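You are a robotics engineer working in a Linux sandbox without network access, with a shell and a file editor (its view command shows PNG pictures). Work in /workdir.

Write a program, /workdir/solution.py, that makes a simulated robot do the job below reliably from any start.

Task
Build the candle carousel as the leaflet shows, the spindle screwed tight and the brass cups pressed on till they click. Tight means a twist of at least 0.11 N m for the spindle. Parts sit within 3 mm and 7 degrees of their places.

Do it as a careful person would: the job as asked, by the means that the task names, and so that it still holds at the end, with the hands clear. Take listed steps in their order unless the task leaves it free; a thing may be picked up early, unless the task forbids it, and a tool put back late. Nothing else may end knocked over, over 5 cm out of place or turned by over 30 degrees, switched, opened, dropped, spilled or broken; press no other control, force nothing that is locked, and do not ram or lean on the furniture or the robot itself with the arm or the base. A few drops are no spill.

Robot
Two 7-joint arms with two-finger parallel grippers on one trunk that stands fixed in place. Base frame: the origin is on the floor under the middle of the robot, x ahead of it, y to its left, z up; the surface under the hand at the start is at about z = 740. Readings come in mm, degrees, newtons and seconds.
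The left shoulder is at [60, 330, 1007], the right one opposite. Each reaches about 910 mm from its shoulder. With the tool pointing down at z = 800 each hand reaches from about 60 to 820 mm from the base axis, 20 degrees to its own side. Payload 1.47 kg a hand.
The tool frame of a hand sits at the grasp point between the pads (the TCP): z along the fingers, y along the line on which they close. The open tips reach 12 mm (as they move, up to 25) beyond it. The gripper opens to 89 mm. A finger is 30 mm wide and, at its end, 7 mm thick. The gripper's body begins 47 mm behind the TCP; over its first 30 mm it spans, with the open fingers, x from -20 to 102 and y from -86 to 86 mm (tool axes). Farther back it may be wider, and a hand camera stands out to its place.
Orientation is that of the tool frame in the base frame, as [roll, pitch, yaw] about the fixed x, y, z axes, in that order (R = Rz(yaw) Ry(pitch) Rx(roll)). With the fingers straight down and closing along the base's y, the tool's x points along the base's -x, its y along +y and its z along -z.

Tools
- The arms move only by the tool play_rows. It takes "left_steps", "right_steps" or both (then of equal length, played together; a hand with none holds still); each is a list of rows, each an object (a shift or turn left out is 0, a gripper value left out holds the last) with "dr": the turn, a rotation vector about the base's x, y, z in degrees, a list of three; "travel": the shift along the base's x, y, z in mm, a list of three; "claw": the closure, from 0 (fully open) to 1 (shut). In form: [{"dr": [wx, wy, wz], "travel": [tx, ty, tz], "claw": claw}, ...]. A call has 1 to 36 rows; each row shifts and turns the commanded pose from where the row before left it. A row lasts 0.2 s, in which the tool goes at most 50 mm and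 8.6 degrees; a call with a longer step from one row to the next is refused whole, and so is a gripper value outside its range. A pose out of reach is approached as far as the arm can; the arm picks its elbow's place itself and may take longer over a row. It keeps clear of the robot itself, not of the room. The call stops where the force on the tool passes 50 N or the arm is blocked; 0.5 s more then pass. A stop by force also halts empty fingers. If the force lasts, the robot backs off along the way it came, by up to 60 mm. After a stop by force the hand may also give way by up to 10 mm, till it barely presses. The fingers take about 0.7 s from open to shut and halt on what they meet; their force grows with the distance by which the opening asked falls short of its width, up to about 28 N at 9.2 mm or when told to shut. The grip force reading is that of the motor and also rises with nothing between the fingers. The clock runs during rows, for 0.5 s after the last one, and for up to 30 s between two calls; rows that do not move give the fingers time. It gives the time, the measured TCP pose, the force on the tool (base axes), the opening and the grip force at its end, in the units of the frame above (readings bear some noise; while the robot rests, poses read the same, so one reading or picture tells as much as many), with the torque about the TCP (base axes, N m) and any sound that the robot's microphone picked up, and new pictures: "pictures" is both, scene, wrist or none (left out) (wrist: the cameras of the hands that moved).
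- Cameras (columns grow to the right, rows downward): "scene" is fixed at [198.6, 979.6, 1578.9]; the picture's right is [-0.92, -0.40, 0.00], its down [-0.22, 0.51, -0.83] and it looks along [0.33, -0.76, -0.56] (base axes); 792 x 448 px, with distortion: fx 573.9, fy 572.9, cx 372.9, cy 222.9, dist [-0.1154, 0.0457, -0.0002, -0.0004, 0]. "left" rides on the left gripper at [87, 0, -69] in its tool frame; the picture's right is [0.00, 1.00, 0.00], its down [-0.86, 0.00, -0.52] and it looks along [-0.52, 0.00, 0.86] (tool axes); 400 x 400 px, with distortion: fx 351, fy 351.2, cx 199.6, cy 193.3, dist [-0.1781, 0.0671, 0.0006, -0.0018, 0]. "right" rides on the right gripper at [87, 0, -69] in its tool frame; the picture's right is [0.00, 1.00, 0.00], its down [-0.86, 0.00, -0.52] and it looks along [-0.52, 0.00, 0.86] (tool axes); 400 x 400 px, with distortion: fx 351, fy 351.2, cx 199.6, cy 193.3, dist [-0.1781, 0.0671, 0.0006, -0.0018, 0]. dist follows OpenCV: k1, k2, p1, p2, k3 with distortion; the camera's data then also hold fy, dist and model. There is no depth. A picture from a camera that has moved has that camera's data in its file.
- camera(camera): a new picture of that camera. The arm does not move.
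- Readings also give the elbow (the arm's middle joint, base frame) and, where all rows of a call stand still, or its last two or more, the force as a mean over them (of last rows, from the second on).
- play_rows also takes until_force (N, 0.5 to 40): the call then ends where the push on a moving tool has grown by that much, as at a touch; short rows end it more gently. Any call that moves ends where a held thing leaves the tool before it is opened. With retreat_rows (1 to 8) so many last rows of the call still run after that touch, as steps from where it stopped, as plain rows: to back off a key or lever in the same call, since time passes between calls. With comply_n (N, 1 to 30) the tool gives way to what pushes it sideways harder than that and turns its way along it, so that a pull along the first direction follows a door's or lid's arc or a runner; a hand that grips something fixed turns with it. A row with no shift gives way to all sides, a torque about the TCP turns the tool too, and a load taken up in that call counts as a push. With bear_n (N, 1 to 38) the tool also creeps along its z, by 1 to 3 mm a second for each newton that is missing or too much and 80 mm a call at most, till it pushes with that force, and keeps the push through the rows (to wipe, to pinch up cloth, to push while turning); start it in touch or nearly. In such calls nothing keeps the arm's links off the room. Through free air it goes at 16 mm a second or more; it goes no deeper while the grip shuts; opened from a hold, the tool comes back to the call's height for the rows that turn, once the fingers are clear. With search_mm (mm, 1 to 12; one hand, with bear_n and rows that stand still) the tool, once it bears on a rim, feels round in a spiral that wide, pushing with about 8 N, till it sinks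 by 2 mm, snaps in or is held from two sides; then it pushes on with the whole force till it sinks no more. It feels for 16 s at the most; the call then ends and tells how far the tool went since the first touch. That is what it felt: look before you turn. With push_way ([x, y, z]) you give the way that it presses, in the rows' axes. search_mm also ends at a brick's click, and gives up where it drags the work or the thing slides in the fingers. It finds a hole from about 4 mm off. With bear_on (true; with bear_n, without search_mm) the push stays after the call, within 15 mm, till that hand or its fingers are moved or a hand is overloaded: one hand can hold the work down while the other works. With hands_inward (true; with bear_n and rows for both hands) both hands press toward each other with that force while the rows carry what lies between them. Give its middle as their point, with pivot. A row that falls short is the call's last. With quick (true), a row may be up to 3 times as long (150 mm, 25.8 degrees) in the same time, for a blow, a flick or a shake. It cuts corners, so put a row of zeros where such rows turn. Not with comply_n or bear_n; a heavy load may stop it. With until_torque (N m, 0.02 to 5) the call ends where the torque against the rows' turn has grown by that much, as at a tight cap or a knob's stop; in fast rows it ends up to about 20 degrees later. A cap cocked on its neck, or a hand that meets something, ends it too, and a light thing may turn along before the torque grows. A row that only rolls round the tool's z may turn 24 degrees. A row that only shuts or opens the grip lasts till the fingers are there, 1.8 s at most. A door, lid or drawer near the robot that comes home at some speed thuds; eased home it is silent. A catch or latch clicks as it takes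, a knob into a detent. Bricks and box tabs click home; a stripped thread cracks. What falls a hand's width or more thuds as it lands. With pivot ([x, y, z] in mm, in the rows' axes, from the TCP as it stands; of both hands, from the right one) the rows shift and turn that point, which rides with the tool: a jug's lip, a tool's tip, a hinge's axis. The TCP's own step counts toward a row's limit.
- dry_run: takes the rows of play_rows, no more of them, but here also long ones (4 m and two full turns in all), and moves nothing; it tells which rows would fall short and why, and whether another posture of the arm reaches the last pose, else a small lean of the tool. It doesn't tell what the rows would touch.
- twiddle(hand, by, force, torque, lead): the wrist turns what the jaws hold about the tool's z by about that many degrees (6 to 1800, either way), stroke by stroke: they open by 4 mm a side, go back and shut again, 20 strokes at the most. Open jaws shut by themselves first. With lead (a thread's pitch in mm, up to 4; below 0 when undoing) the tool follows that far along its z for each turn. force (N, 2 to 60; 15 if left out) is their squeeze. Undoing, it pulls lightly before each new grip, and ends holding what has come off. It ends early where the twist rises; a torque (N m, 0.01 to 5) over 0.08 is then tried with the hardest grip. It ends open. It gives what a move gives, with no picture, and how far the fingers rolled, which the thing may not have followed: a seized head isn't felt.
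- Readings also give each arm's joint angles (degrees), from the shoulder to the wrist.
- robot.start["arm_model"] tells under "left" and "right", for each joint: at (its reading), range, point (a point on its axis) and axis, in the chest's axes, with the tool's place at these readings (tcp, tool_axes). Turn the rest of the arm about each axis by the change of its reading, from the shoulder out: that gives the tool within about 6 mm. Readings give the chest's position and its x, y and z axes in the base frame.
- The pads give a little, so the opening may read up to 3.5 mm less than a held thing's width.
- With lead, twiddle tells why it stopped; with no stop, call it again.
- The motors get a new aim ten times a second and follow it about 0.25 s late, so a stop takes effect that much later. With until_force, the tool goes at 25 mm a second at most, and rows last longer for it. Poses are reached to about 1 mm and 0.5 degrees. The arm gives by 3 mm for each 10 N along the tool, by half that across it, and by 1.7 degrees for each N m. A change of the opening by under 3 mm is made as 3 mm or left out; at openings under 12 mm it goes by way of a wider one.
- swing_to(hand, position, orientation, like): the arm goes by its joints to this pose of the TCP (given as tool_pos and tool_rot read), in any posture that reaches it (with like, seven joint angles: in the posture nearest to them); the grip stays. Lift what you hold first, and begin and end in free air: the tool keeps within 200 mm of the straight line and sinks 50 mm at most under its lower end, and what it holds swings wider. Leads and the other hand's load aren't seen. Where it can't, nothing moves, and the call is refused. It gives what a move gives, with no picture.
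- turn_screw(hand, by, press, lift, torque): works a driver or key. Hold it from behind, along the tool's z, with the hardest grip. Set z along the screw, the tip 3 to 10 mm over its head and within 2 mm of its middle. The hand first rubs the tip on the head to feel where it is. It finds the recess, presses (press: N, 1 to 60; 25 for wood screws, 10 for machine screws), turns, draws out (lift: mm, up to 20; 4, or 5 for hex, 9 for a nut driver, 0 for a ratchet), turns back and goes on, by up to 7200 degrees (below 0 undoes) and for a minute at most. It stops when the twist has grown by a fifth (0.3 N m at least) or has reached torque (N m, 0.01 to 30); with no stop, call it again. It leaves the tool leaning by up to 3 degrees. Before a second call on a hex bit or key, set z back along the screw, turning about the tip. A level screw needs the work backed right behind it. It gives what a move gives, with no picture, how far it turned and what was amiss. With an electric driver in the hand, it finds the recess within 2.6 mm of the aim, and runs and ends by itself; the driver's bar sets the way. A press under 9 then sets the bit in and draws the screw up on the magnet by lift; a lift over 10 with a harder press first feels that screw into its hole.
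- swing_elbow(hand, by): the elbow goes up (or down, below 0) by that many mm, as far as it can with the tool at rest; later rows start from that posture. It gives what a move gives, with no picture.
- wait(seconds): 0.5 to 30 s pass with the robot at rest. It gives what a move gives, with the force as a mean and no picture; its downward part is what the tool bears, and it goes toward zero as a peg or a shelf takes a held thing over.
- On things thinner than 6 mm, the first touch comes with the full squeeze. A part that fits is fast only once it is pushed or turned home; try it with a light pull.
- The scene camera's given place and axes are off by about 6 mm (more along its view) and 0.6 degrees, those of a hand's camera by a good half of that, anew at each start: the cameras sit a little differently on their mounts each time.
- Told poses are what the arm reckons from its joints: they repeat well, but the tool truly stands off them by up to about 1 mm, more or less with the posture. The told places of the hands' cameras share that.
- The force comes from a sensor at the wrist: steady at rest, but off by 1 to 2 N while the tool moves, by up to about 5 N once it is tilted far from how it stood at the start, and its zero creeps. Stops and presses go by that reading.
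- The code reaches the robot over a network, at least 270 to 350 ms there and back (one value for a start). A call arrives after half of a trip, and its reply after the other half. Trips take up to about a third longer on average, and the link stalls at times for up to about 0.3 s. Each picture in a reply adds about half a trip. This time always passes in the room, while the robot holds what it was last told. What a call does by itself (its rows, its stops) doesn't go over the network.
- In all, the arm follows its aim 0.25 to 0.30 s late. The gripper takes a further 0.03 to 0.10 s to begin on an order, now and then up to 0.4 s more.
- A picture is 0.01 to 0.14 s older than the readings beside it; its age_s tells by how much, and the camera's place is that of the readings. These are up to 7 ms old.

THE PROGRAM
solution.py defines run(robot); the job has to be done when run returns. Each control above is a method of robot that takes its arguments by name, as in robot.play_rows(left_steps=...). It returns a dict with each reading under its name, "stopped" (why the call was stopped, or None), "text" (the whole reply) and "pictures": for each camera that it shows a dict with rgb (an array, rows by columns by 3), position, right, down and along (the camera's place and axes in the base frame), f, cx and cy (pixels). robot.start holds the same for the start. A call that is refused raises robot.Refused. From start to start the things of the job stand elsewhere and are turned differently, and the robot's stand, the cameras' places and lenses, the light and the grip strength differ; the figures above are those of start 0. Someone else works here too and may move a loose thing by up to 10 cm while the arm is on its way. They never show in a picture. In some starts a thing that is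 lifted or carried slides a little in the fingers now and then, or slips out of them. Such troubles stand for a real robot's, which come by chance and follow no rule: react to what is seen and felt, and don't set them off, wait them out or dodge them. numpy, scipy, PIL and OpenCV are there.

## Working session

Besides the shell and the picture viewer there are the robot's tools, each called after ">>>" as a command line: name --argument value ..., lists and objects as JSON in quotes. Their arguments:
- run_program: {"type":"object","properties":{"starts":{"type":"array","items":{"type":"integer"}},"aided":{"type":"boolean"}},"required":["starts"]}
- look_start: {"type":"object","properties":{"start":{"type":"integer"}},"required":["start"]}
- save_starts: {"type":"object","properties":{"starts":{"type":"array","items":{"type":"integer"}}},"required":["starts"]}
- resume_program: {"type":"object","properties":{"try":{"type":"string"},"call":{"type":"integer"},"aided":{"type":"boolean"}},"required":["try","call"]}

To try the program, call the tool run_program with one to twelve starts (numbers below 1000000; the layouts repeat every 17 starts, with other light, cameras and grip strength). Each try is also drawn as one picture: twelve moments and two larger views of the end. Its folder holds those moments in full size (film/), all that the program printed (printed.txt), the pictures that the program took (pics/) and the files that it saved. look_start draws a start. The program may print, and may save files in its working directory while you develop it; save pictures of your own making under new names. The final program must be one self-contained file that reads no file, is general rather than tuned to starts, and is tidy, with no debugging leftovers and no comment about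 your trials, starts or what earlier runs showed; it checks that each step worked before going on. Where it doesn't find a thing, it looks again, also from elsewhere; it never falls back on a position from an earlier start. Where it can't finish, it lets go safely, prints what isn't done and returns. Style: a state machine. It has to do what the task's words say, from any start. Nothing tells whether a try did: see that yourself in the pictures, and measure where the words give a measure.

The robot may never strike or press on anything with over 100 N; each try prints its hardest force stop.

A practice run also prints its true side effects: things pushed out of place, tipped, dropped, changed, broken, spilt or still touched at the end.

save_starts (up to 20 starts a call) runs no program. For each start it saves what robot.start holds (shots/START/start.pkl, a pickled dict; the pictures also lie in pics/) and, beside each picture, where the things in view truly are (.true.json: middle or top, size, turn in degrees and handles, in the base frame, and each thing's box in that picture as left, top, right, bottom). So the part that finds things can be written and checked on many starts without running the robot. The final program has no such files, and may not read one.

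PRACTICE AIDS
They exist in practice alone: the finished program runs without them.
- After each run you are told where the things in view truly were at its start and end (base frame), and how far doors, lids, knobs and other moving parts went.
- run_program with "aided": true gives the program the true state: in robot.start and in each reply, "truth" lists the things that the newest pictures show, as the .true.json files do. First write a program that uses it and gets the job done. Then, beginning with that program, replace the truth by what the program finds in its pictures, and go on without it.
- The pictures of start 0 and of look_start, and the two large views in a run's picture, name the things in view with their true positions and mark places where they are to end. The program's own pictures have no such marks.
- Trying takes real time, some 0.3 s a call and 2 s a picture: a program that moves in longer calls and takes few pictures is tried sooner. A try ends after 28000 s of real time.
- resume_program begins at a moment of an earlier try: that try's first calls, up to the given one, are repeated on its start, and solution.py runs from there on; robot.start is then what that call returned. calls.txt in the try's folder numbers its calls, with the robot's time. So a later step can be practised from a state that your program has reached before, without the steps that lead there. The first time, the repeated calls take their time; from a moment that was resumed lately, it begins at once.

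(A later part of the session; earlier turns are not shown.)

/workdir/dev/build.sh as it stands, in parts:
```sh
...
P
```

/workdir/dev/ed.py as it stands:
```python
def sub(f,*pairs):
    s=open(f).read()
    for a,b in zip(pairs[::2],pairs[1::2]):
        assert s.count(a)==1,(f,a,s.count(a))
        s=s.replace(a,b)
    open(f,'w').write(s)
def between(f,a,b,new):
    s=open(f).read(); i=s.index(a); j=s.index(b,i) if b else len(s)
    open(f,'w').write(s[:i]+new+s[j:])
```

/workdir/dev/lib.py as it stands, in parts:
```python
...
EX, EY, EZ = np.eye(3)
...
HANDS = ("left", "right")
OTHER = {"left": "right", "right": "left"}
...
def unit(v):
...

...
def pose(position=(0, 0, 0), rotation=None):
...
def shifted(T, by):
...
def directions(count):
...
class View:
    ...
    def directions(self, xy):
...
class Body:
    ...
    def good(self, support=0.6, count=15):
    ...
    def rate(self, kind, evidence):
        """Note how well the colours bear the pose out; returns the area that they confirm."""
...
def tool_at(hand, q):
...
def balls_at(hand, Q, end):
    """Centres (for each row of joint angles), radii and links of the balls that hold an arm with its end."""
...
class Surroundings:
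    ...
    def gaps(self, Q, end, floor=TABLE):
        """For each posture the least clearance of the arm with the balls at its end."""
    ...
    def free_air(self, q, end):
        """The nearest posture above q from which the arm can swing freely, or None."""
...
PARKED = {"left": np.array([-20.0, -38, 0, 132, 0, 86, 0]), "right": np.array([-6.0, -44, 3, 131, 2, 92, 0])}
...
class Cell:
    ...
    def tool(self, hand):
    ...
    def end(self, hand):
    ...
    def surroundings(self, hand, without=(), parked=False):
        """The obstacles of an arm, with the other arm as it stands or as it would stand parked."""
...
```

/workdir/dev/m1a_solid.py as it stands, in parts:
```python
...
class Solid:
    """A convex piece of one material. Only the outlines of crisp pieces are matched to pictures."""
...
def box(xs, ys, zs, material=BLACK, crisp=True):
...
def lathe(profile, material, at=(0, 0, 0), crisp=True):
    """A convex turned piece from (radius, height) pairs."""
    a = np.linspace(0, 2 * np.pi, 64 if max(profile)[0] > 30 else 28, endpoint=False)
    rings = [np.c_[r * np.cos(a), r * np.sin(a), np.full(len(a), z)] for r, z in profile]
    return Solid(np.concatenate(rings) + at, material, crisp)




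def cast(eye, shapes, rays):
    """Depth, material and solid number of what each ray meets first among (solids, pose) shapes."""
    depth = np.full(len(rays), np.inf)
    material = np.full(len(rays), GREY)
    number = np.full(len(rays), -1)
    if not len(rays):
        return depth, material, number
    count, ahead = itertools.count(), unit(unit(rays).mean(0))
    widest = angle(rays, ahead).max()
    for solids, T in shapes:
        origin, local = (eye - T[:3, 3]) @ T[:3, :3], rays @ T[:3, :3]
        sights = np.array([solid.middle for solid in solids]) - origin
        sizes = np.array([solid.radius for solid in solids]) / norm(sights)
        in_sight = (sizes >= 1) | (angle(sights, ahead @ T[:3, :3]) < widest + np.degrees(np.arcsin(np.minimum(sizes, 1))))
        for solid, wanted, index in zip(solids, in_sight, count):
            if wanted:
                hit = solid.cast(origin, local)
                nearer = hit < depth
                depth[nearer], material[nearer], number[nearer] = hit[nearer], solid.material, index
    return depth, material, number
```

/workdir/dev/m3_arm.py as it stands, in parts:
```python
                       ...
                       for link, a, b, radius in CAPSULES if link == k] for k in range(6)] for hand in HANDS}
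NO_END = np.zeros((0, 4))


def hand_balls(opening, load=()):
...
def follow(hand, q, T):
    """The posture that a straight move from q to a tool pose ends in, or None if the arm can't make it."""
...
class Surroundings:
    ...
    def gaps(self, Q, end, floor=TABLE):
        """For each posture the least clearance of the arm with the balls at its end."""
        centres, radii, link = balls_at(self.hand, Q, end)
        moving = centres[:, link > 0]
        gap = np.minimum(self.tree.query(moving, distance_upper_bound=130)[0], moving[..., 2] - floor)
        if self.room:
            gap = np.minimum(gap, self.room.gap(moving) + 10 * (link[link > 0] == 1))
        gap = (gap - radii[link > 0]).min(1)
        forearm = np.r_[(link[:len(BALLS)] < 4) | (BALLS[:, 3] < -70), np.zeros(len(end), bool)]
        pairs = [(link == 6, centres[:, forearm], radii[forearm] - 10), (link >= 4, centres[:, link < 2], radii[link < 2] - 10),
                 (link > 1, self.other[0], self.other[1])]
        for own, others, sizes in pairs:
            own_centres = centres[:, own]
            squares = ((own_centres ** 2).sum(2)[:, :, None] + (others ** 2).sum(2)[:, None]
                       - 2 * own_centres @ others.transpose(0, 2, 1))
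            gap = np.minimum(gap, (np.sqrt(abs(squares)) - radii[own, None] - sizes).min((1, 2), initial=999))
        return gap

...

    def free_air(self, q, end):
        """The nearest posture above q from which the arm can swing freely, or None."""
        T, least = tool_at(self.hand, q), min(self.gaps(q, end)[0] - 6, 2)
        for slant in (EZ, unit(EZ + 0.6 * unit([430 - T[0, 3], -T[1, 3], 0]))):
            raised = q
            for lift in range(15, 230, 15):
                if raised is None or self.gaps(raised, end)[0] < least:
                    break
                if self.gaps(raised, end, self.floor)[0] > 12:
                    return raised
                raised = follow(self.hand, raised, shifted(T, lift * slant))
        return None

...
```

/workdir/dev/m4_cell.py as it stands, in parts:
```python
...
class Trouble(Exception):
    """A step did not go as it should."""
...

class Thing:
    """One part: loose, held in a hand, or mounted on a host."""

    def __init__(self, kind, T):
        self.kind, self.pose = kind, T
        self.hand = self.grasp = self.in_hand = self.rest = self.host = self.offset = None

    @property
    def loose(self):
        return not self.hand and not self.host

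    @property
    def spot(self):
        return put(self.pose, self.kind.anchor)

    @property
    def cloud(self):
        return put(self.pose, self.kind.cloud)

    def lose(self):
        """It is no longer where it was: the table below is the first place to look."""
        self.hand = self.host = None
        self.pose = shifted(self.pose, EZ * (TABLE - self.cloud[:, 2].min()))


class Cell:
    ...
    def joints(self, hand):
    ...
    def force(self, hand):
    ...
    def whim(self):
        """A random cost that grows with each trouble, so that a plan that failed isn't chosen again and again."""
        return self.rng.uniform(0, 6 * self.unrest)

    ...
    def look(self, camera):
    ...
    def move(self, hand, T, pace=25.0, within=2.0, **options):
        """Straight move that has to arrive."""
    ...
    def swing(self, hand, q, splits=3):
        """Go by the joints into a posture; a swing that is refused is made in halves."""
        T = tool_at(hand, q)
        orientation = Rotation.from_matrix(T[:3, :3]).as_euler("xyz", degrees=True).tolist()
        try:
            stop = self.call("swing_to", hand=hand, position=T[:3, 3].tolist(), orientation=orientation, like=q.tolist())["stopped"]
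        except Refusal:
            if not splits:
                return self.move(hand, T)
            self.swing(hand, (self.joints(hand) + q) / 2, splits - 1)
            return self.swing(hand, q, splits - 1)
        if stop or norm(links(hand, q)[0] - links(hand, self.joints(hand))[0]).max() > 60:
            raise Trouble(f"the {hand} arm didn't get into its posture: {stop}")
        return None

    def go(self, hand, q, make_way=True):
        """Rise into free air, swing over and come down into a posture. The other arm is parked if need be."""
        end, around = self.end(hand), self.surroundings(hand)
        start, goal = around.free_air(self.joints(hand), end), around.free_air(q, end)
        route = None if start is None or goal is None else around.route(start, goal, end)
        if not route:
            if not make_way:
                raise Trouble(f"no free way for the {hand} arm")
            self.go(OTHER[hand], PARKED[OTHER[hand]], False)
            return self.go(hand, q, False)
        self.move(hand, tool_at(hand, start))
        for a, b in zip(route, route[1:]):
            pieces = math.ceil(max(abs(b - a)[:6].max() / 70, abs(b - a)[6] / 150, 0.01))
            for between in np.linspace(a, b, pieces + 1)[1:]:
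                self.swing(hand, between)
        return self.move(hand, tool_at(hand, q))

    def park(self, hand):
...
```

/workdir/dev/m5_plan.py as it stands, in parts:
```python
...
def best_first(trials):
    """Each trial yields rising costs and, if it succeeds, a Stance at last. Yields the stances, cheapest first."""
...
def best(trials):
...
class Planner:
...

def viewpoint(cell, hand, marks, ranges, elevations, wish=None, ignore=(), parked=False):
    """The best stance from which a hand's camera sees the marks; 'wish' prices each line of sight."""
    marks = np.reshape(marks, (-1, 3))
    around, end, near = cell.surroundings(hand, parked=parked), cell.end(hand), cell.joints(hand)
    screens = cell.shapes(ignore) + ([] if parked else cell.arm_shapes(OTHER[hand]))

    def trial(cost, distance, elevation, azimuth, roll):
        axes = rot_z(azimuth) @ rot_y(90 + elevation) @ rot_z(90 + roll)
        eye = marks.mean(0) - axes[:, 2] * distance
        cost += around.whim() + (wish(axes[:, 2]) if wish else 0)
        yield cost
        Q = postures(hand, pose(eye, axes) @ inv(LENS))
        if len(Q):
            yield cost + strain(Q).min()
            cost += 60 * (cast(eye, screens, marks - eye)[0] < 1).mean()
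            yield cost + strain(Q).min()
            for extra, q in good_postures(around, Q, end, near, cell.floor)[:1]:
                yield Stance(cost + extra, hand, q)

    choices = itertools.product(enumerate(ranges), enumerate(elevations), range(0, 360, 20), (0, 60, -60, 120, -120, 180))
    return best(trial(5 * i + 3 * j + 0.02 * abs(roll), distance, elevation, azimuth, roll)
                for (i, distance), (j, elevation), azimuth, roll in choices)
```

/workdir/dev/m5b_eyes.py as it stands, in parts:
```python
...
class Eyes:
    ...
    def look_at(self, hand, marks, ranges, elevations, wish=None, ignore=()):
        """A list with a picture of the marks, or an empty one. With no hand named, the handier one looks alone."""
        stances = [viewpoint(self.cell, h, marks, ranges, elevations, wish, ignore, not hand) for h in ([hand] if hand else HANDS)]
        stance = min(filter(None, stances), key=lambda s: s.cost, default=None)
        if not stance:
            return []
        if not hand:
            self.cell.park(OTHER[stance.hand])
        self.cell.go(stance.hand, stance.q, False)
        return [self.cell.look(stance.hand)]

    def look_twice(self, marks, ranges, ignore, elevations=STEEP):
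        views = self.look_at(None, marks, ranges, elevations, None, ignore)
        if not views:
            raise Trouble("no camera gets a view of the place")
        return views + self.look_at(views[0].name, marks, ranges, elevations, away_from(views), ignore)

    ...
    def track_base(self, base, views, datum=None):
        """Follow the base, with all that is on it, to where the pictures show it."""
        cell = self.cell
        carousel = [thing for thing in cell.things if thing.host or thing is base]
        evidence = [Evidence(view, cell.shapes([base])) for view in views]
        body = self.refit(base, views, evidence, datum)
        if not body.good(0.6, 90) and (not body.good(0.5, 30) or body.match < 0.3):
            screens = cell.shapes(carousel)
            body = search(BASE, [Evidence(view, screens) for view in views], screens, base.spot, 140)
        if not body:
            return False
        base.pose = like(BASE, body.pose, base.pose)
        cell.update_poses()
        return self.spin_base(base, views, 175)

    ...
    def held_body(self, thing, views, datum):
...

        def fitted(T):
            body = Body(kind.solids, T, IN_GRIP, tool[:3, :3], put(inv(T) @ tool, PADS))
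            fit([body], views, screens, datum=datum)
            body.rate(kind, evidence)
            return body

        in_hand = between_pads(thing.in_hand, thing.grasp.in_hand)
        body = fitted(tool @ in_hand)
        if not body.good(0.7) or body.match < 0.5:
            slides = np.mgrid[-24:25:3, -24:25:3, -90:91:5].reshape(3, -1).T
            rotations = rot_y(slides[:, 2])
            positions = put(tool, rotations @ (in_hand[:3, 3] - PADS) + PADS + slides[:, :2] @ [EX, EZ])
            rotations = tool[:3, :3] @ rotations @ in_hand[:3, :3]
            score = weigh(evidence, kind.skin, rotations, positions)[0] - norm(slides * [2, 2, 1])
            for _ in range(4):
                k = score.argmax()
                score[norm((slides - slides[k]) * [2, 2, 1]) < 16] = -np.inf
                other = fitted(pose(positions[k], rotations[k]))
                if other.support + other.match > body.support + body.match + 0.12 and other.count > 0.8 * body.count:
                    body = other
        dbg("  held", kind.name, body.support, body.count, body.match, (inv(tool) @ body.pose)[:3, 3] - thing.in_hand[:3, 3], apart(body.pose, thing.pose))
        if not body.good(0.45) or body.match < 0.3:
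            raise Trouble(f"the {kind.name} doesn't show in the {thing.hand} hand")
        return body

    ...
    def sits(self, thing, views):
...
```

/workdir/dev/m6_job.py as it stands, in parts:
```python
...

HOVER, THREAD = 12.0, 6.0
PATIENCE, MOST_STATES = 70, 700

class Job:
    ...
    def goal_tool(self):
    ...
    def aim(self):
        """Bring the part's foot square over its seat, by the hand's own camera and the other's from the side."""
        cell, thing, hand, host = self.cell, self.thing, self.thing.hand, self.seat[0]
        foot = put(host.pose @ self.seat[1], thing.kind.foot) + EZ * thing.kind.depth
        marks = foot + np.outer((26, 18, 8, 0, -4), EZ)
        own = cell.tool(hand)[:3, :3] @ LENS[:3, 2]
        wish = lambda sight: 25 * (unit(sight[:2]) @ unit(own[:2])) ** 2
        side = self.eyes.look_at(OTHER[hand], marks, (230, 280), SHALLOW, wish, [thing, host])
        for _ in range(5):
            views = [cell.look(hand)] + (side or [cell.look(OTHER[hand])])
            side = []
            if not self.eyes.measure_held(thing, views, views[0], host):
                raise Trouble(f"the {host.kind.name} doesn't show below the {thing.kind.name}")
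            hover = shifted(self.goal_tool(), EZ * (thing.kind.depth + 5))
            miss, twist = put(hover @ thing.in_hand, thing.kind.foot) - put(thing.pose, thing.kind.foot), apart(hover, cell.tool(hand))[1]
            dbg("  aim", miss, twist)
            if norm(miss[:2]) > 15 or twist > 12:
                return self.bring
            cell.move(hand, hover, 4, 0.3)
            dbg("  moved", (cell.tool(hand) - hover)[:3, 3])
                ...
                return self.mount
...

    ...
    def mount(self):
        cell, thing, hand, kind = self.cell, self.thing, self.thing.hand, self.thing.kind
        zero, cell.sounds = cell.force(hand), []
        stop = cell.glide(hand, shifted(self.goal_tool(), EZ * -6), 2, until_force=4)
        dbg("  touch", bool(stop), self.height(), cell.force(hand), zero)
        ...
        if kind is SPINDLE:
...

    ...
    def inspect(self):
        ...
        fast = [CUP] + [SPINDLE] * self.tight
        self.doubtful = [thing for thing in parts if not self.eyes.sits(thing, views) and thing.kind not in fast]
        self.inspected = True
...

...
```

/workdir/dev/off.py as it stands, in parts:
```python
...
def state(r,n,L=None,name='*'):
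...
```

```bash
cd /workdir/dev
python3 - <<'P'
from ed import *
sub('m1a_solid.py','    return Solid(np.concatenate(rings) + at, material, crisp)\n\n\n\n\n','    return Solid(np.concatenate(rings) + at, material, crisp)\n\n\n','    return depth, material, number\ndef skin','    return depth, material, number\n\n\ndef skin')
sub('m3_arm.py','NO_END = np.zeros((0, 4))\n','NO_END = np.zeros((0, 4))\nTRUNK = box((-300, 130), (-190, 190), (0, 1500))\n',
'''        gap = np.minimum(self.tree.query(moving, distance_upper_bound=130)[0], moving[..., 2] - floor)
''','''        gap = np.minimum(self.tree.query(moving, distance_upper_bound=130)[0], moving[..., 2] - floor)
        gap = np.minimum(gap, TRUNK.distance(moving))
''')
sub('m4_cell.py','''class Thing:
''','''class NoWay(Trouble):
    """No free way leads to a posture, and nothing moved."""


class Thing:
''','raise Trouble(f"no free way for the {hand} arm")','raise NoWay(f"no free way for the {hand} arm")',
'return self.rng.uniform(0, 6 * self.unrest)','return self.rng.uniform(0, 5 * min(self.unrest, 4))',
'''            if not splits:
                return self.move(hand, T)
''','''            if not splits:
                ends = follow(hand, self.joints(hand), T)
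                if ends is None or abs(ends - q).max() > 25:
                    raise
                return self.move(hand, T)
''')
sub('m5_plan.py','''def viewpoint(cell, hand, marks, ranges, elevations, wish=None, ignore=(), parked=False):
    """The best stance from which a hand's camera sees the marks; 'wish' prices each line of sight."""''',
'''def view_trials(cell, hand, marks, ranges, elevations, wish, ignore, parked):
    """Trials for stances from which a hand's camera sees the marks; 'wish' prices each line of sight."""''',
'''    return best(trial(5 * i + 3 * j + 0.02 * abs(roll), distance, elevation, azimuth, roll)
                for (i, distance), (j, elevation), azimuth, roll in choices)''',
'''    return [trial(5 * i + 3 * j + 0.02 * abs(roll), distance, elevation, azimuth, roll)
            for (i, distance), (j, elevation), azimuth, roll in choices]''')
between('m5b_eyes.py','        stances = [viewpoint(','    def look_twice','''        cell = self.cell
        trials = [view_trials(cell, h, marks, ranges, elevations, wish, ignore, not hand) for h in ([hand] if hand else HANDS)]
        for stance in itertools.islice(best_first(itertools.chain(*trials)), 6):
            with contextlib.suppress(NoWay, Refusal):
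                if not hand:
                    cell.park(OTHER[stance.hand])
                cell.go(stance.hand, stance.q, False)
                return [cell.look(stance.hand)]
        return []

''')
sub('m5b_eyes.py','''            body.rate(kind, evidence)
            return body

        in_hand''','''            return body.rate(kind, evidence) * body.support, body

        in_hand''','''        body = fitted(tool @ in_hand)
''','''        merit, body = fitted(tool @ in_hand)
''','''                other = fitted(pose(positions[k], rotations[k]))
                if other.support + other.match > body.support + body.match + 0.12 and other.count > 0.8 * body.count:
                    body = other
''','''                worth, other = fitted(pose(positions[k], rotations[k]))
                if worth > 1.15 * max(merit, 0) + 30 and other.good(0.5):
                    merit, body = worth, other
''','if not body.good(0.45) or body.match < 0.3:\n            raise Trouble(f"the {kind.name} doesn\'t show in','if not body.good(0.4, 12):\n            raise Trouble(f"the {kind.name} doesn\'t show in')
sub('m6_job.py','HOVER, THREAD = 12.0, 6.0','HOVER, THREAD = 14.0, 6.0',
'hover = shifted(self.goal_tool(), EZ * (thing.kind.depth + 5))','hover = shifted(self.goal_tool(), EZ * (thing.kind.depth + HOVER))',
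'''        zero, cell.sounds = cell.force(hand), []
        stop =''','''        cell.move(hand, shifted(self.goal_tool(), EZ * (kind.depth + 5)), 4, 0.3)
        zero, cell.sounds = cell.force(hand), []
        stop =''',
'if not self.eyes.sits(thing, views) and thing.kind not in fast]','if thing.kind not in fast and not self.eyes.sits(thing, views)]')
P
ls ../runs/012_start0/*.pkl | tail -20; tail -40 ../runs/012_start0/dbg.txt | cut -c1-250
```

```text
../runs/012_start0/log.pkl
../runs/012_start0/state_0347_aim.pkl
../runs/012_start0/state_0368_mount.pkl
../runs/012_start0/state_0377_choose.pkl
../runs/012_start0/state_0377_locate.pkl
../runs/012_start0/state_0385_pick.pkl
../runs/012_start0/state_0394_bring.pkl
../runs/012_start0/state_0398_aim.pkl
../runs/012_start0/state_0417_mount.pkl
../runs/012_start0/state_0426_choose.pkl
../runs/012_start0/state_0426_locate.pkl
../runs/012_start0/state_0432_pick.pkl
../runs/012_start0/state_0441_bring.pkl
../runs/012_start0/state_0446_aim.pkl
../runs/012_start0/state_0450_bring.pkl
../runs/012_start0/state_0453_recover.pkl
../runs/012_start0/state_0454_inspect.pkl
== choose call 570 t 1217 real 595 cpu 90 candle
== bring call 570 t 1217 real 595 cpu 90 candle
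bring 13.3 [56.7 12.8 11.1 142.8 130.8 -50.6 16.0] [0.44 0.39 -0.81]
   refused swing_to was refused: it found no way there; nothing moved
TROUBLE Traceback (most recent call last):
           ~~~~~~~~~~~~^^
Refused: it found no way there; nothing moved

The above exception was the direct cause of the following exception:

Traceback (most recent call last):
  File "solution.py", line 2217, in _logged
    try: reply = _call(self, control, **a)
                 ~~~~~^^^^^^^^^^^^^^^^^^^^
  File "solution.py", line 1084, in call
    raise Trouble(f"{control} was refused: {refusal}") from refusal
<run_path>.Trouble: swing_to was refused: it found no way there; nothing moved

== recover call 571 t 1222 real 599 cpu 90 candle
  lowered -3.20 [0.40 0.40 0.50]
end real 609
candle [407.5 173.7 807.1] [-0.00 -0.00 1.00] mounted
candle [373.8 262.8 807.0] [0.00 -0.00 1.00] mounted
candle [559.4 50.6 771.8] [0.00 0.00 1.00] 
base [365.0 208.5 762.0] [-0.00 0.00 1.00] 
hub [475.4 -267.9 774.9] [-0.00 0.00 1.00] 
vane [558.1 -367.3 753.7] [-0.95 -0.31 0.01] 
vane [678.3 -319.5 778.0] [-0.05 -0.01 1.00] 
vane [571.8 -152.1 753.3] [0.02 -1.00 -0.01] 
vane [397.3 66.3 753.8] [-0.99 -0.13 0.01] 
vane [400.1 -52.3 752.9] [-0.96 -0.28 -0.00] 
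vane [769.2 -277.7 771.2] [0.28 -0.96 -0.00] 
spindle [364.9 208.5 837.0] [-0.00 0.00 1.00] mounted
cup [313.6 189.0 772.0] [-0.00 0.00 1.00] mounted
cup [407.6 173.7 772.1] [-0.00 -0.00 1.00] mounted
cup [373.8 262.8 772.0] [0.00 -0.00 1.00] mountedTraceback (most recent call last):
  File "<stdin>", line 2, in <module>
  File "/workdir/dev/ed.py", line 4, in sub
    assert s.count(a)==1,(f,a,s.count(a))
           ^^^^^^^^^^^^^
AssertionError: ('m1a_solid.py', '    return depth, material, number\ndef skin', 0)
```

```bash
cd /workdir/dev; python3 - <<'P'
from ed import *
sub('m1a_solid.py','    return Solid(np.concatenate(rings) + at, material, crisp)\n\n\n\n\n','    return Solid(np.concatenate(rings) + at, material, crisp)\n\n\n')
sub('m3_arm.py','NO_END = np.zeros((0, 4))\n','NO_END = np.zeros((0, 4))\nTRUNK = box((-300, 130), (-190, 190), (0, 1500))\n',
'''        gap = np.minimum(self.tree.query(moving, distance_upper_bound=130)[0], moving[..., 2] - floor)
''','''        gap = np.minimum(self.tree.query(moving, distance_upper_bound=130)[0], moving[..., 2] - floor)
        gap = np.minimum(gap, TRUNK.distance(moving))
''')
sub('m4_cell.py','''class Thing:
''','''class NoWay(Trouble):
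    """No free way leads to a posture, and nothing moved."""


class Thing:
''','raise Trouble(f"no free way for the {hand} arm")','raise NoWay(f"no free way for the {hand} arm")',
'return self.rng.uniform(0, 6 * self.unrest)','return self.rng.uniform(0, 5 * min(self.unrest, 4))',
'''            if not splits:
                return self.move(hand, T)
''','''            if not splits:
                ends = follow(hand, self.joints(hand), T)
                if ends is None or abs(ends - q).max() > 25:
                    raise
                return self.move(hand, T)
''')
sub('m5_plan.py','''def viewpoint(cell, hand, marks, ranges, elevations, wish=None, ignore=(), parked=False):
    """The best stance from which a hand's camera sees the marks; 'wish' prices each line of sight."""''',
'''def view_trials(cell, hand, marks, ranges, elevations, wish, ignore, parked):
    """Trials for stances from which a hand's camera sees the marks; 'wish' prices each line of sight."""''',
'''    return best(trial(5 * i + 3 * j + 0.02 * abs(roll), distance, elevation, azimuth, roll)
                for (i, distance), (j, elevation), azimuth, roll in choices)''',
'''    return [trial(5 * i + 3 * j + 0.02 * abs(roll), distance, elevation, azimuth, roll)
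            for (i, distance), (j, elevation), azimuth, roll in choices]''')
between('m5b_eyes.py','        stances = [viewpoint(','    def look_twice','''        cell = self.cell
        trials = [view_trials(cell, h, marks, ranges, elevations, wish, ignore, not hand) for h in ([hand] if hand else HANDS)]
        for stance in itertools.islice(best_first(itertools.chain(*trials)), 6):
            with contextlib.suppress(NoWay, Refusal):
                if not hand:
                    cell.park(OTHER[stance.hand])
                cell.go(stance.hand, stance.q, False)
                return [cell.look(stance.hand)]
        return []

''')
sub('m5b_eyes.py','''            body.rate(kind, evidence)
            return body

        in_hand''','''            return body.rate(kind, evidence) * body.support, body

        in_hand''','''        body = fitted(tool @ in_hand)
''','''        merit, body = fitted(tool @ in_hand)
''','''                other = fitted(pose(positions[k], rotations[k]))
                if other.support + other.match > body.support + body.match + 0.12 and other.count > 0.8 * body.count:
                    body = other
''','''                worth, other = fitted(pose(positions[k], rotations[k]))
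                if worth > 1.15 * max(merit, 0) + 30 and other.good(0.5):
                    merit, body = worth, other
''','if not body.good(0.45) or body.match < 0.3:\n            raise Trouble(f"the {kind.name} doesn\'t show in','if not body.good(0.4, 12):\n            raise Trouble(f"the {kind.name} doesn\'t show in')
sub('m6_job.py','HOVER, THREAD = 12.0, 6.0','HOVER, THREAD = 14.0, 6.0',
'hover = shifted(self.goal_tool(), EZ * (thing.kind.depth + 5))','hover = shifted(self.goal_tool(), EZ * (thing.kind.depth + HOVER))',
'''        zero, cell.sounds = cell.force(hand), []
        stop =''','''        cell.move(hand, shifted(self.goal_tool(), EZ * (kind.depth + 5)), 4, 0.3)
        zero, cell.sounds = cell.force(hand), []
        stop =''',
'if not self.eyes.sits(thing, views) and thing.kind not in fast]','if thing.kind not in fast and not self.eyes.sits(thing, views)]')
sub('m6_job.py','PATIENCE, MOST_STATES = 70, 700','PATIENCE, MOST_STATES = 70, 700')
P
cat > x_short.py <<'E'

PATIENCE = 22
E
./build.sh /workdir/runs/012_start0/state_0426_locate.pkl x_short.py; ls -la ../runs/012_start0 | head -20
```

```text
2295 lines
total 62932
drwxr-xr-x  2 agent agent     4096 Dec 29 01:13 .
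drwxr-xr-x 14 agent agent     4096 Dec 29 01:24 ..
-rw-r--r--  1 agent agent    12089 Jan  1  1970 calls.txt
-rw-r--r--  1 agent agent    38420 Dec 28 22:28 dbg.txt
-rw-r--r--  1 agent agent  1159062 Jan  1  1970 film.png
-rw-r--r--  1 agent agent 27713379 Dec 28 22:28 log.pkl
-rw-r--r--  1 agent agent     1201 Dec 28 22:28 printed.txt
-rw-r--r--  1 agent agent   112224 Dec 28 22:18 solution.py
-rw-r--r--  1 agent agent  1998365 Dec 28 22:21 state_0347_aim.pkl
-rw-r--r--  1 agent agent  1998365 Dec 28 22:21 state_0368_mount.pkl
-rw-r--r--  1 agent agent  2478152 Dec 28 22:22 state_0377_choose.pkl
-rw-r--r--  1 agent agent  2478152 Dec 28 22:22 state_0377_locate.pkl
-rw-r--r--  1 agent agent  2478059 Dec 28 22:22 state_0385_pick.pkl
-rw-r--r--  1 agent agent  1999264 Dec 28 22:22 state_0394_bring.pkl
-rw-r--r--  1 agent agent  1999417 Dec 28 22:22 state_0398_aim.pkl
-rw-r--r--  1 agent agent  1999420 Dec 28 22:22 state_0417_mount.pkl
-rw-r--r--  1 agent agent  2478495 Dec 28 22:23 state_0426_choose.pkl
-rw-r--r--  1 agent agent  2478495 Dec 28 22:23 state_0426_locate.pkl
-rw-r--r--  1 agent agent  2478495 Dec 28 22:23 state_0432_pick.pkl
```

>>> resume_program --try "012_start0" --call 426 --aided true

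```text
start 0: the program ran to its end; ended at 898 s after 0 calls; force stops 0; side effects: none; picture: runs/015_start0/film.png
truly, at the start (base frame, mm): carousel base middle [587.0, 17.0, 756.0], turned -89.0 degrees; beeswax candle middle [610.0, 295.0, 777.0], turned -90.0 degrees; beeswax candle middle [610.0, 245.0, 777.0], turned -90.0 degrees; beeswax candle middle [610.0, 195.0, 777.0], turned -90.0 degrees; rotor hub middle [476.0, -269.0, 772.0], turned -162.0 degrees; rotor vane middle [412.0, 49.0, 750.0], turned 97.0 degrees; rotor vane middle [418.0, -67.0, 750.0], turned 106.0 degrees; rotor vane middle [591.0, -140.0, 750.0], turned -179.0 degrees; rotor vane middle [576.0, -381.0, 750.0], turned 108.0 degrees; rotor vane middle [783.0, -262.0, 763.0], turned -164.0 degrees; rotor vane middle [698.0, -320.0, 767.0], turned -180.0 degrees; candle cup middle [498.0, -165.0, 752.0], turned -30.0 degrees; candle cup middle [659.0, 269.0, 752.0], turned -128.0 degrees; candle cup middle [729.0, 274.0, 752.0], turned 19.0 degrees; spindle middle [704.0, 254.0, 754.0], turned 98.0 degrees; wick pin middle [691.0, 441.0, 823.0], turned -90.0 degrees
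truly, at the end (base frame, mm): carousel base middle [363.0, 209.0, 756.0], turned -10.0 degrees; beeswax candle middle [610.0, 295.0, 777.0], turned -90.0 degrees; beeswax candle middle [373.0, 263.0, 804.0], turned 117.0 degrees; beeswax candle middle [405.0, 174.0, 804.0], turned 29.0 degrees; rotor vane middle [412.0, 49.0, 750.0], turned 97.0 degrees; rotor vane middle [418.0, -67.0, 750.0], turned 106.0 degrees; rotor vane middle [783.0, -262.0, 763.0], turned -164.0 degrees; rotor vane middle [698.0, -320.0, 767.0], turned -180.0 degrees; candle cup middle [311.0, 190.0, 774.0], turned -112.0 degrees; candle cup middle [405.0, 173.0, 774.0], turned -153.0 degrees; candle cup middle [373.0, 263.0, 774.0], turned -73.0 degrees; spindle middle [363.0, 209.0, 857.0], turned 83.0 degrees; spacer middle [500.0, 505.0, 750.0], turned -90.0 degrees; thumb nut middle [580.0, 505.0, 748.0], turned 90.0 degrees; wick pin middle [691.0, 441.0, 823.0], turned -90.0 degrees; spacer middle [500.0, 575.0, 750.0], turned -90.0 degrees
locate: no camera gets a view of the place
inspect: no camera gets a view of the place
inspect: no camera gets a view of the place
inspect: no camera gets a view of the place
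inspect: no camera gets a view of the place
inspect: no camera gets a view of the place
inspect: no camera gets a view of the place
inspect: no camera gets a view of the place
inspect: no camera gets a view of the place
inspect: no camera gets a view of the place
inspect: no camera gets a view of the place
Not done: 1 candle(s) not mounted, 1 hub(s) not mounted, 6 vane(s) not mounted
```

```bash
cd /workdir/dev; head -20 ../runs/015_start0/dbg.txt | cut -c1-200; cat > t7.py <<'E'
from off import *
job,st=state(12,426,name='locate'); cell=job.cell
for h in HANDS:
    q=cell.joints(h); end=cell.end(h); ar=cell.surroundings(h)
    c,r,l=balls_at(h,q,end)
    print(h,q,cell.tool(h)[:3,3],ar.gaps(q,end),(TRUNK.distance(c[0])-r).min(), ar.free_air(q,end))
    q=PARKED[h]; c,r,l=balls_at(h,q,end)
    print(' parked',tool_at(h,q)[:3,3],ar.gaps(q,end),(TRUNK.distance(c[0])-r).min(), ar.free_air(q,end))
E
python3 t7.py
```

```text
== locate call 426 t 898 real 620 cpu 3 candle
TROUBLE Traceback (most recent call last):
  File "solution.py", line 1903, in locate
    self.views = self.eyes.look_twice(marks_of(self.thing), (230, 280) if kind.reach < 80 else (290, 250), [self.thing])
                 ~~~~~~~~~~~~~~~~~~~~^^^^^^^^^^^^^^^^^^^^^^^^^^^^^^^^^^^^^^^^^^^^^^^^^^^^^^^^^^^^^^^^^^^^^^^^^^^^^^^^^^^
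  File "solution.py", line 1516, in look_twice
    raise Trouble("no camera gets a view of the place")
<run_path>.Trouble: no camera gets a view of the place

== recover call 426 t 898 real 626 cpu 9 candle
== inspect call 426 t 898 real 626 cpu 9 candle
TROUBLE Traceback (most recent call last):
  File "solution.py", line 2150, in inspect
    views = self.eyes.look_twice(marks, (380, 430) if tall else (290, 340), parts + [self.base], SIDEWAYS if tall else STEEP)
  File "solution.py", line 1516, in look_twice
    raise Trouble("no camera gets a view of the place")
<run_path>.Trouble: no camera gets a view of the place

== recover call 426 t 898 real 629 cpu 12 candle
== inspect call 426 t 898 real 629 cpu 12 candle
left [ -8.4   5.5   9.5 125.7  11.5  76.9  17.1] [402.4 277.1 877.3] [-1.98087163] -1.9808716314838932 None
 parked [ 326.92304009  427.15204143 1076.8289999 ] [-5.41782595] -5.4178259532097 None
right [ 48.2  12.1  -2.3 121.9  55.9  36.   82. ] [397.3 117.2 896.3] [8.90511351] 8.905113513944968 [ 48.38175185  10.51426932  -2.75470576 121.58041897  53.79823541
  37.27454196  84.40132706]
 parked [ 312.81095354 -334.72120073 1103.71706131] [-2.47958006] -2.479580059985949 None
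```

```bash
cd /workdir/dev; python3 - <<'P'
from ed import *
sub('m3_arm.py','''        gap = np.minimum(gap, TRUNK.distance(moving))
''','''        gap = np.minimum(gap, TRUNK.distance(moving) + 100 * (link[link > 0] < 4))
''','''    def free_air(self, q, end):
        """The nearest posture above q from which the arm can swing freely, or None."""
        T, least = tool_at(self.hand, q), min(self.gaps(q, end)[0] - 6, 2)
        for slant in (EZ, unit(EZ + 0.6 * unit([430 - T[0, 3], -T[1, 3], 0]))):
''','''    def free_air(self, q, end, any_way=False):
        """The nearest posture above q (or any way off it) from which the arm can swing freely, or None."""
        T, least = tool_at(self.hand, q), min(self.gaps(q, end)[0] - 6, 2)
        slants = [EZ, unit(EZ + 0.6 * unit([430 - T[0, 3], -T[1, 3], 0]))]
        for slant in slants + [-T[:3, 2], *directions(40)[:28]] * any_way:
''')
sub('m4_cell.py','around.free_air(self.joints(hand), end), around','around.free_air(self.joints(hand), end, True), around')
P
./build.sh /workdir/runs/012_start0/state_0426_locate.pkl x_short.py; python3 t7.py
```

```text
2296 lines
left [ -8.4   5.5   9.5 125.7  11.5  76.9  17.1] [402.4 277.1 877.3] [22.33612599] -1.9808716314838932 [ -8.4   5.5   9.5 125.7  11.5  76.9  17.1]
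 parked [ 326.92304009  427.15204143 1076.8289999 ] [94.58217405] -5.4178259532097 [-20. -38.   0. 132.   0.  86.   0.]
right [ 48.2  12.1  -2.3 121.9  55.9  36.   82. ] [397.3 117.2 896.3] [48.04473227] 8.905113513944968 [ 48.2  12.1  -2.3 121.9  55.9  36.   82. ]
 parked [ 312.81095354 -334.72120073 1103.71706131] [63.10654762] -2.479580059985949 [ -6. -44.   3. 131.   2.  92.   0.]
```

>>> resume_program --try "012_start0" --call 426 --aided true

```text
start 0: the program ran to its end; ended at 1512 s after 345 calls; force stops 0; side effects: none; picture: runs/016_start0/film.png
truly, at the start (base frame, mm): carousel base middle [587.0, 17.0, 756.0], turned -89.0 degrees; beeswax candle middle [610.0, 295.0, 777.0], turned -90.0 degrees; beeswax candle middle [610.0, 245.0, 777.0], turned -90.0 degrees; beeswax candle middle [610.0, 195.0, 777.0], turned -90.0 degrees; rotor hub middle [476.0, -269.0, 772.0], turned -162.0 degrees; rotor vane middle [412.0, 49.0, 750.0], turned 97.0 degrees; rotor vane middle [418.0, -67.0, 750.0], turned 106.0 degrees; rotor vane middle [591.0, -140.0, 750.0], turned -179.0 degrees; rotor vane middle [576.0, -381.0, 750.0], turned 108.0 degrees; rotor vane middle [783.0, -262.0, 763.0], turned -164.0 degrees; rotor vane middle [698.0, -320.0, 767.0], turned -180.0 degrees; candle cup middle [498.0, -165.0, 752.0], turned -30.0 degrees; candle cup middle [659.0, 269.0, 752.0], turned -128.0 degrees; candle cup middle [729.0, 274.0, 752.0], turned 19.0 degrees; spindle middle [704.0, 254.0, 754.0], turned 98.0 degrees; wick pin middle [691.0, 441.0, 823.0], turned -90.0 degrees
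truly, at the end (base frame, mm): carousel base middle [363.0, 209.0, 756.0], turned -10.0 degrees; beeswax candle middle [312.0, 190.0, 804.0], turned -6.0 degrees; beeswax candle middle [373.0, 263.0, 804.0], turned 117.0 degrees; beeswax candle middle [405.0, 174.0, 804.0], turned 29.0 degrees; rotor hub middle [530.0, 50.0, 772.0], turned 125.0 degrees; rotor vane middle [697.0, 282.0, 750.0], turned -108.0 degrees; rotor vane middle [418.0, -67.0, 750.0], turned 106.0 degrees; rotor vane middle [591.0, -140.0, 750.0], turned -179.0 degrees; rotor vane middle [783.0, -262.0, 763.0], turned -164.0 degrees; rotor vane middle [698.0, -320.0, 767.0], turned -180.0 degrees; candle cup middle [311.0, 190.0, 774.0], turned -112.0 degrees; candle cup middle [405.0, 173.0, 774.0], turned -153.0 degrees; candle cup middle [373.0, 263.0, 774.0], turned -73.0 degrees; spindle middle [363.0, 209.0, 857.0], turned 83.0 degrees; spacer middle [500.0, 505.0, 750.0], turned -90.0 degrees; wick pin middle [691.0, 441.0, 823.0], turned -90.0 degrees
a hub sits 12 mm and 1 degrees off: it is set anew
a vane sits 4 mm and 2 degrees off: it is set anew
aim: the hub doesn't show below the vane
aim: the vane doesn't show in the left hand
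recover: the vane has slipped out of the fingers
a hub is missing from its place
Not done: 1 hub(s) not mounted, 6 vane(s) not mounted
```

```bash
cd /workdir/dev; grep -v '^  File\|^    \|^$' ../runs/016_start0/dbg.txt | cut -c1-330 | head -150
```

```text
== locate call 426 t 898 real 0 cpu 3 candle
  refit candle [611.0 294.7 778.5] 0.91 50 0.80 966.4
  search hub [625.4 334.7 755.0] 23 None
  search hub [646.7 274.0 755.0] 20 None
== pick call 432 t 914 real 13 cpu 6 candle
pick left 5 11.9 [4.83 20.5 -0.80 126.7 25.2 15.1 138.0] [0.32 -0.13 -0.94]
  before 0.95 94 0.85 (0.58 3.35)
  in [-0.80 0.77 -0.16] [-0.30 0.20 0.10]
  shut 14.1 14 28.1 [-0.10 0.10 0.20]
== bring call 442 t 936 real 30 cpu 9 candle
bring 12.4 [35.9 11.3 16.1 134.6 149.5 -46.3 136.0] [0.17 0.29 -0.94]
   refused swing_to was refused: it found no way there; nothing moved [16.9 6.84 5.82 135.4 76.0 -4.01 135.5] [8.60 11.8 -6.20 125.1 19.2 25.7 143.9] (577.1 209.9 890.9)
   refused swing_to was refused: it found no way there; nothing moved [22.4 7.16 15.4 126.7 112.9 -28.0 129.8] [15.9 6.80 6.80 135.4 76.4 -4.00 134.8] (534.5 172.8 928.8)
   swing dq 6.67 [27.3 6.00 23.4 132.3 153.6 -52.6 129.5] [33.8 5.78 16.7 132.1 154.1 -52.3 128.9]
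== aim call 450 t 950 real 44 cpu 10 candle
  held candle 0.80 71 0.42 [-0.60 -0.53 -0.24] (0.83 1.08)
  host cup 0.76 60 [0.36 1.40 -0.51] (1.53 11.6) ([0.00 -0.00 -0.00] [-1.21 0.22 1.36])
  aim [0.46 0.47 -1.40] 0.73
  moved [0.68 0.16 -0.03]
  held candle 0.80 72 0.46 [-0.17 0.08 0.65] (0.68 1.05)
  host cup 0.70 61 [0.23 1.39 -0.55] (1.51 8.37) ([0.00 -0.00 -0.00] [-0.85 0.55 1.51])
  aim [-0.27 -0.83 0.38] 1.36
  moved [0.25 0.92 0.50]
== mount call 464 t 970 real 67 cpu 15 candle
   call 469 play_rows stopped in row 13 (left hand): the force on the tool changed by as much as was asked; the commanded pose now lies on the row's line, as far along as the tool got ()
  touch True -0.20 [-0.30 0.20 0.60] [-0.50 0.20 -0.10]
  truth ((carousel base (363.0 209.0 756.0) 0) (beeswax candle (312.0 190.0 804.0) 0) (beeswax candle (373.0 263.0 804.0) 0) (beeswax candle (405.0 174.0 804.0) 0) (candle cup (311.0 190.0 774.0) 0) (candle cup (405.0 173.0 774.0) 0) (candle cup (373.0 263.0 774.0) 0) (spindle (363.0 209.0 857.0) 0))
  host cup 0.66 42 [0.70 -0.11 -0.12] (0.72 1.26) ([0.82 0.06 -0.71] [0.12 0.28 -0.04])
  seated candle 0.98 58 0.41 1139.4 [0.37 -0.70 -0.08] [-0.55 -0.13 0.00]
== choose call 474 t 982 real 80 cpu 16 candle
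== locate call 474 t 982 real 80 cpu 16 hub
  refit hub [475.4 -267.9 774.9] 1.00 260 0.82 13191.4
  refit vane [558.1 -367.3 753.7] 0.96 65 0.84 1006.1
== pick call 483 t 1002 real 93 cpu 17 hub
pick right 1 3.86 [6.14 6.01 2.33 138.7 -0.48 35.3 -120.0] [-0.00 -0.00 -1.00]
  before 0.99 423 0.95 (0.51 0.68)
  in [-0.27 -0.21 0.07] [1.00 0.20 1.00]
  shut 18.0 18 27.8 [1.00 0.10 0.90]
== bring call 493 t 1018 real 105 cpu 19 hub
bring 6.69 [60.5 29.6 -0.10 73.0 0.15 77.4 -120.0] [-0.00 0.00 -1.00]
== aim call 498 t 1030 real 115 cpu 21 hub
  held hub 0.88 181 0.78 [-0.19 0.58 0.25] (0.66 0.13)
  host spindle 0.93 112 [-0.23 0.06 -1.30] (1.32 0.67) ([-0.00 0.00 -0.00] [1.01 -1.00 0.11])
  aim [-1.57 0.62 -0.40] 0.48
  moved [0.18 -0.19 -0.01]
  held hub 0.87 177 0.79 [0.35 0.01 -0.41] (0.54 0.10)
  host spindle 0.93 111 [-0.30 -0.07 -1.08] (1.12 0.12) ([-0.00 0.00 -0.00] [1.26 -0.69 -0.11])
  aim [-0.16 0.10 -0.03] 0.11
  moved [0.62 -0.23 0.22]
== mount call 509 t 1043 real 129 cpu 23 hub
   call 514 play_rows stopped in row 17 (right hand): the force on the tool changed by as much as was asked; the commanded pose now lies on the row's line, as far along as the tool got ()
  touch True 11.9 [0.80 -0.30 0.90] [0.90 0.00 -0.40]
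  press 5 11.9 [-0.20 -0.40 3.20] [0.00 0.14 0.00]
  press 8 11.9 [-0.50 -1.00 6.30] [-0.04 0.14 0.01]
  truth ((carousel base (363.0 209.0 756.0) 0) (beeswax candle (312.0 190.0 804.0) 0) (beeswax candle (373.0 263.0 804.0) 0) (beeswax candle (405.0 174.0 804.0) 0) (rotor hub (363.0 209.0 962.0) 1) (candle cup (311.0 190.0 774.0) 0) (candle cup (405.0 173.0 774.0) 0) (candle cup (373.0 263.0 774.0) 0) (spindle (363.0 209.0 857.0
  host spindle 0.80 72 [-0.32 1.87 -1.89] (2.68 8.28) ([0.47 -0.29 4.03] [-0.45 0.16 3.85])
  seated hub 0.97 246 0.67 12674.2 [2.18 -1.89 8.32] [-0.02 -0.38 -0.00]
== choose call 522 t 1060 real 147 cpu 24 hub
== check_seat call 522 t 1060 real 147 cpu 24 hub
   swing dq 6.68 [9.90 7.70 11.3 92.8 -1.10 102.3 1.20] [3.72 7.95 18.0 92.7 -1.70 102.4 2.00]
  host spindle 0.96 138 [1.05 -0.49 -2.75] (2.98 2.38) ([0.62 -1.21 4.54] [0.94 -2.12 4.17])
  seated hub 0.97 195 0.66 11010.7 [0.17 -0.40 10.7] [-0.18 -0.77 0.00]
  host spindle 0.97 143 [0.53 -1.62 1.24] (2.11 0.74) ([-0.16 0.20 1.88] [0.17 -0.26 1.76])
  seated hub 0.97 195 0.83 11410.3 [0.01 -0.16 12.0] [-0.45 -0.92 0.00]
== pick call 528 t 1072 real 155 cpu 25 hub
pick left 0 0.18 [21.4 -30.1 -0.24 139.7 0.62 69.7 -142.0] [0.01 -0.02 -1.00]
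  before 0.97 340 0.79 (2.70 0.06)
  in [0.17 -0.18 0.42] [0.20 -0.10 0.20]
  shut 18.0 18 27.8 [0.30 -0.10 0.20]
== bring call 538 t 1090 real 167 cpu 26 hub
bring 1.01 [23.6 -28.8 -1.64 140.6 -0.68 68.3 -116.0] [-0.00 -0.00 -1.00]
== aim call 541 t 1094 real 170 cpu 26 hub
  held hub 0.84 169 0.69 [0.80 -0.37 0.13] (0.89 0.53)
  host spindle 0.98 126 [-0.27 -0.09 -0.54] (0.62 7.67) ([0.00 -0.00 -0.00] [-1.06 0.71 -0.20])
  aim [-0.74 -0.72 3.55] 0.52
  moved [-0.06 -0.19 0.06]
  held hub 0.83 167 0.75 [-0.34 0.18 -0.16] (0.42 0.36)
  host spindle 0.97 125 [-0.47 -0.19 -0.53] (0.73 7.68) ([0.00 -0.00 -0.00] [-1.00 0.86 -0.57])
  aim [-0.43 -0.42 -0.11] 0.35
  moved [0.53 0.19 -0.69]
== mount call 554 t 1110 real 187 cpu 29 hub
   call 559 play_rows stopped in row 16 (left hand): the force on the tool changed by as much as was asked; the commanded pose now lies on the row's line, as far along as the tool got ()
  touch True 11.4 [-0.20 0.40 0.10] [-0.10 0.10 -1.30]
  press 5 11.4 [-0.30 0.50 3.60] [-0.02 0.04 -0.01]
  press 8 11.4 [-1.60 1.10 7.80] [0.03 0.10 0.00]
  truth ((carousel base (363.0 209.0 756.0) 0) (beeswax candle (312.0 190.0 804.0) 0) (beeswax candle (373.0 263.0 804.0) 0) (beeswax candle (405.0 174.0 804.0) 0) (rotor hub (363.0 208.0 962.0) 0) (candle cup (311.0 190.0 774.0) 0) (candle cup (405.0 173.0 774.0) 0) (candle cup (373.0 263.0 774.0) 0) (spindle (363.0 209.0 857.0
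  host spindle 0.82 78 [0.45 -0.63 -2.15] (2.29 1.84) ([0.66 0.02 3.75] [-1.00 0.62 3.78])
  seated hub 0.95 254 0.62 13248.6 [-1.64 0.52 8.77] [-0.23 -0.46 0.00]
== choose call 566 t 1125 real 203 cpu 30 hub
== check_seat call 566 t 1125 real 203 cpu 30 hub
  host spindle 0.98 141 [-0.58 0.54 -1.78] (1.95 6.12) ([-1.57 1.85 2.31] [-1.10 1.50 3.17])
  seated hub 0.43 88 0.44 11992.2 [2.62 0.43 7.06] [0.74 -5.96 0.00]
  host spindle 0.99 133 [-2.27 2.86 -0.04] (3.66 8.91) ([0.11 1.07 -1.07] [-0.18 -0.98 1.05])
  seated hub 0.38 76 0.58 11511.0 [5.46 0.66 6.86] [1.46 -9.48 0.00]
== choose call 571 t 1137 real 212 cpu 31 hub
== locate call 571 t 1137 real 212 cpu 31 vane
  refit vane [397.3 66.3 753.8] 0.90 179 0.91 3294.2
  refit vane [400.1 -52.3 752.9] 0.99 148 0.91 1869.1
== pick call 575 t 1146 real 220 cpu 34 vane
pick right 28 38.5 [43.9 47.9 0.60 78.6 11.1 81.1 116.0] [-0.46 -0.17 -0.87]
  before 0.93 327 0.99 (0.70 0.17)
  in [0.37 0.66 -0.65] [1.30 -0.10 1.10]
  shut 2.40 2.20 24.2 [1.40 0.10 1.00]
== bring call 584 t 1166 real 237 cpu 39 vane
== hand_over call 584 t 1166 real 237 cpu 39 vane
meeting 45.3 [581.4 -4.20 1001.9] [0.19 0.89 -0.42] [0.00 -0.82 -0.58] [3.99 12.8 15.6 114.5 82.8 49.0 132.0] [-24.7 12.2 41.9 117.6 59.9 53.3 -52.0]
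  held vane 0.80 200 0.46 [1.55 1.09 -0.65] (2.01 0.66)
  held vane 0.86 322 0.40 [-2.41 -1.53 -1.47] (3.21 0.33)
  in [0.38 -0.14 0.72] [0.20 0.40 0.30]
  shut 4.00 4 26.3 [0.20 0.30 0.40]
== bring call 599 t 1195 real 266 cpu 44 vane
bring 24.6 [19.3 -22.4 3.66 135.6 1.40 66.9 -18.0] [-0.00 0.00 -1.00]
== aim call 601 t 1199 real 270 cpu 44 vane
  held vane 0.97 200 0.40 [0.47 -0.01 0.29] (0.55 0.24)
  host hub 0.92 174 [3.64 -3.42 14.7] (15.5 2.87) ([0.00 -0.00 0.00] [-2.37 2.29 -0.04])
  aim [7.44 3.64 -6.47] 13.6
== bring call 604 t 1201 real 275 cpu 46 vane
bring 20.4 [28.6 -22.2 -5.25 133.1 -2.53 68.8 -2.00] [0.01 0.00 -1.00]
== aim call 606 t 1206 real 279 cpu 46 vane
  held vane 0.92 195 0.41 [-0.08 -0.21 0.01] (0.22 0.40)
  host hub 0.98 179 [0.57 0.01 0.68] (0.88 1.61) ([0.00 -0.00 0.00] [-2.91 1.82 -0.55])
  aim [0.14 -0.14 -21.6] 0.18
  moved [-0.20 0.16 0.96]
  held vane 0.85 198 0.37 [-0.09 0.19 0.28] (0.35 0.35)
  host hub 0.97 186 [-0.18 -0.03 -0.42] (0.46 0.22) ([0.00 -0.00 0.00] [-2.50 2.24 -0.29])
  aim [-0.27 -0.26 -1.13] 0.62
  moved [1.29 -0.65 0.14]
== mount call 619 t 1223 real 298 cpu 49 vane
   call 622 play_rows stopped in row 15 (left hand): the force on the tool changed by as much as was asked; the commanded pose now lies on the row's line, as far along as the tool got ()
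  touch True 3.04 [0.40 0.20 0.60] [0.40 0.50 0.30]
  press 5 2.94 [-0.50 0.00 3.70] [0.03 0.16 -0.01]
  press 8 2.94 [0.00 0.60 5.80] [0.10 0.21 -0.04]
  truth ((carousel base (363.0 209.0 756.0) 0) (beeswax candle (312.0 190.0 804.0) 0) (beeswax candle (373.0 263.0 804.0) 0) (beeswax candle (405.0 174.0 804.0) 0) (rotor hub (364.0 208.0 962.0) 3) (rotor vane (426.0 177.0 975.0) 5) (candle cup (311.0 190.0 774.0) 0) (candle cup (405.0 173.0 774.0) 0) (candle cup (373.0 263.0 77
  host hub 0.95 211 [-2.72 0.99 -0.40] (2.92 2.37) ([1.73 -0.30 0.20] [-0.51 1.53 0.20])
  seated vane 0.89 138 0.49 2748.4 [0.99 0.46 4.31] [-0.47 2.30 1.55]
== choose call 629 t 1236 real 312 cpu 50 vane
== check_seat call 629 t 1236 real 312 cpu 50 vane
  host hub 0.97 194 [-0.43 0.60 -1.44] (1.62 1.04) ([1.09 0.47 1.54] [0.70 -0.34 0.48])
  seated vane 0.99 126 0.60 2605.7 [0.72 -0.05 4.57] [-0.26 2.24 0.35]
  host hub 0.97 195 [1.25 0.05 1.07] (1.65 0.38) ([-0.07 0.52 0.58] [0.24 -0.53 -0.03])
  seated vane 0.98 125 0.61 2607.9 [0.66 -0.05 4.80] [-0.45 2.35 -0.29]
== pick call 636 t 1252 real 323 cpu 53 vane
pick left 1 24.5 [13.7 -17.2 7.64 127.3 2.13 74.7 -6.00] [-0.08 0.03 -1.00]
  before 0.95 229 0.79 (1.32 0.25)
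  in [-0.43 0.81 -0.07] [0.60 0.40 0.20]
  shut 4.00 4 26.2 [0.60 0.50 0.30]
== bring call 643 t 1273 real 344 cpu 62 vane
bring 18.1 [13.6 -19.4 7.71 130.3 2.55 71.8 -6.00] [-0.04 0.02 -1.00]
== aim call 645 t 1275 real 346 cpu 62 vane
   swing dq 14.1 [17.4 1.90 -13.7 126.4 -103.6 -47.2 -42.3] [31.5 1.98 -27.8 126.3 -103.4 -47.5 -42.1]
```

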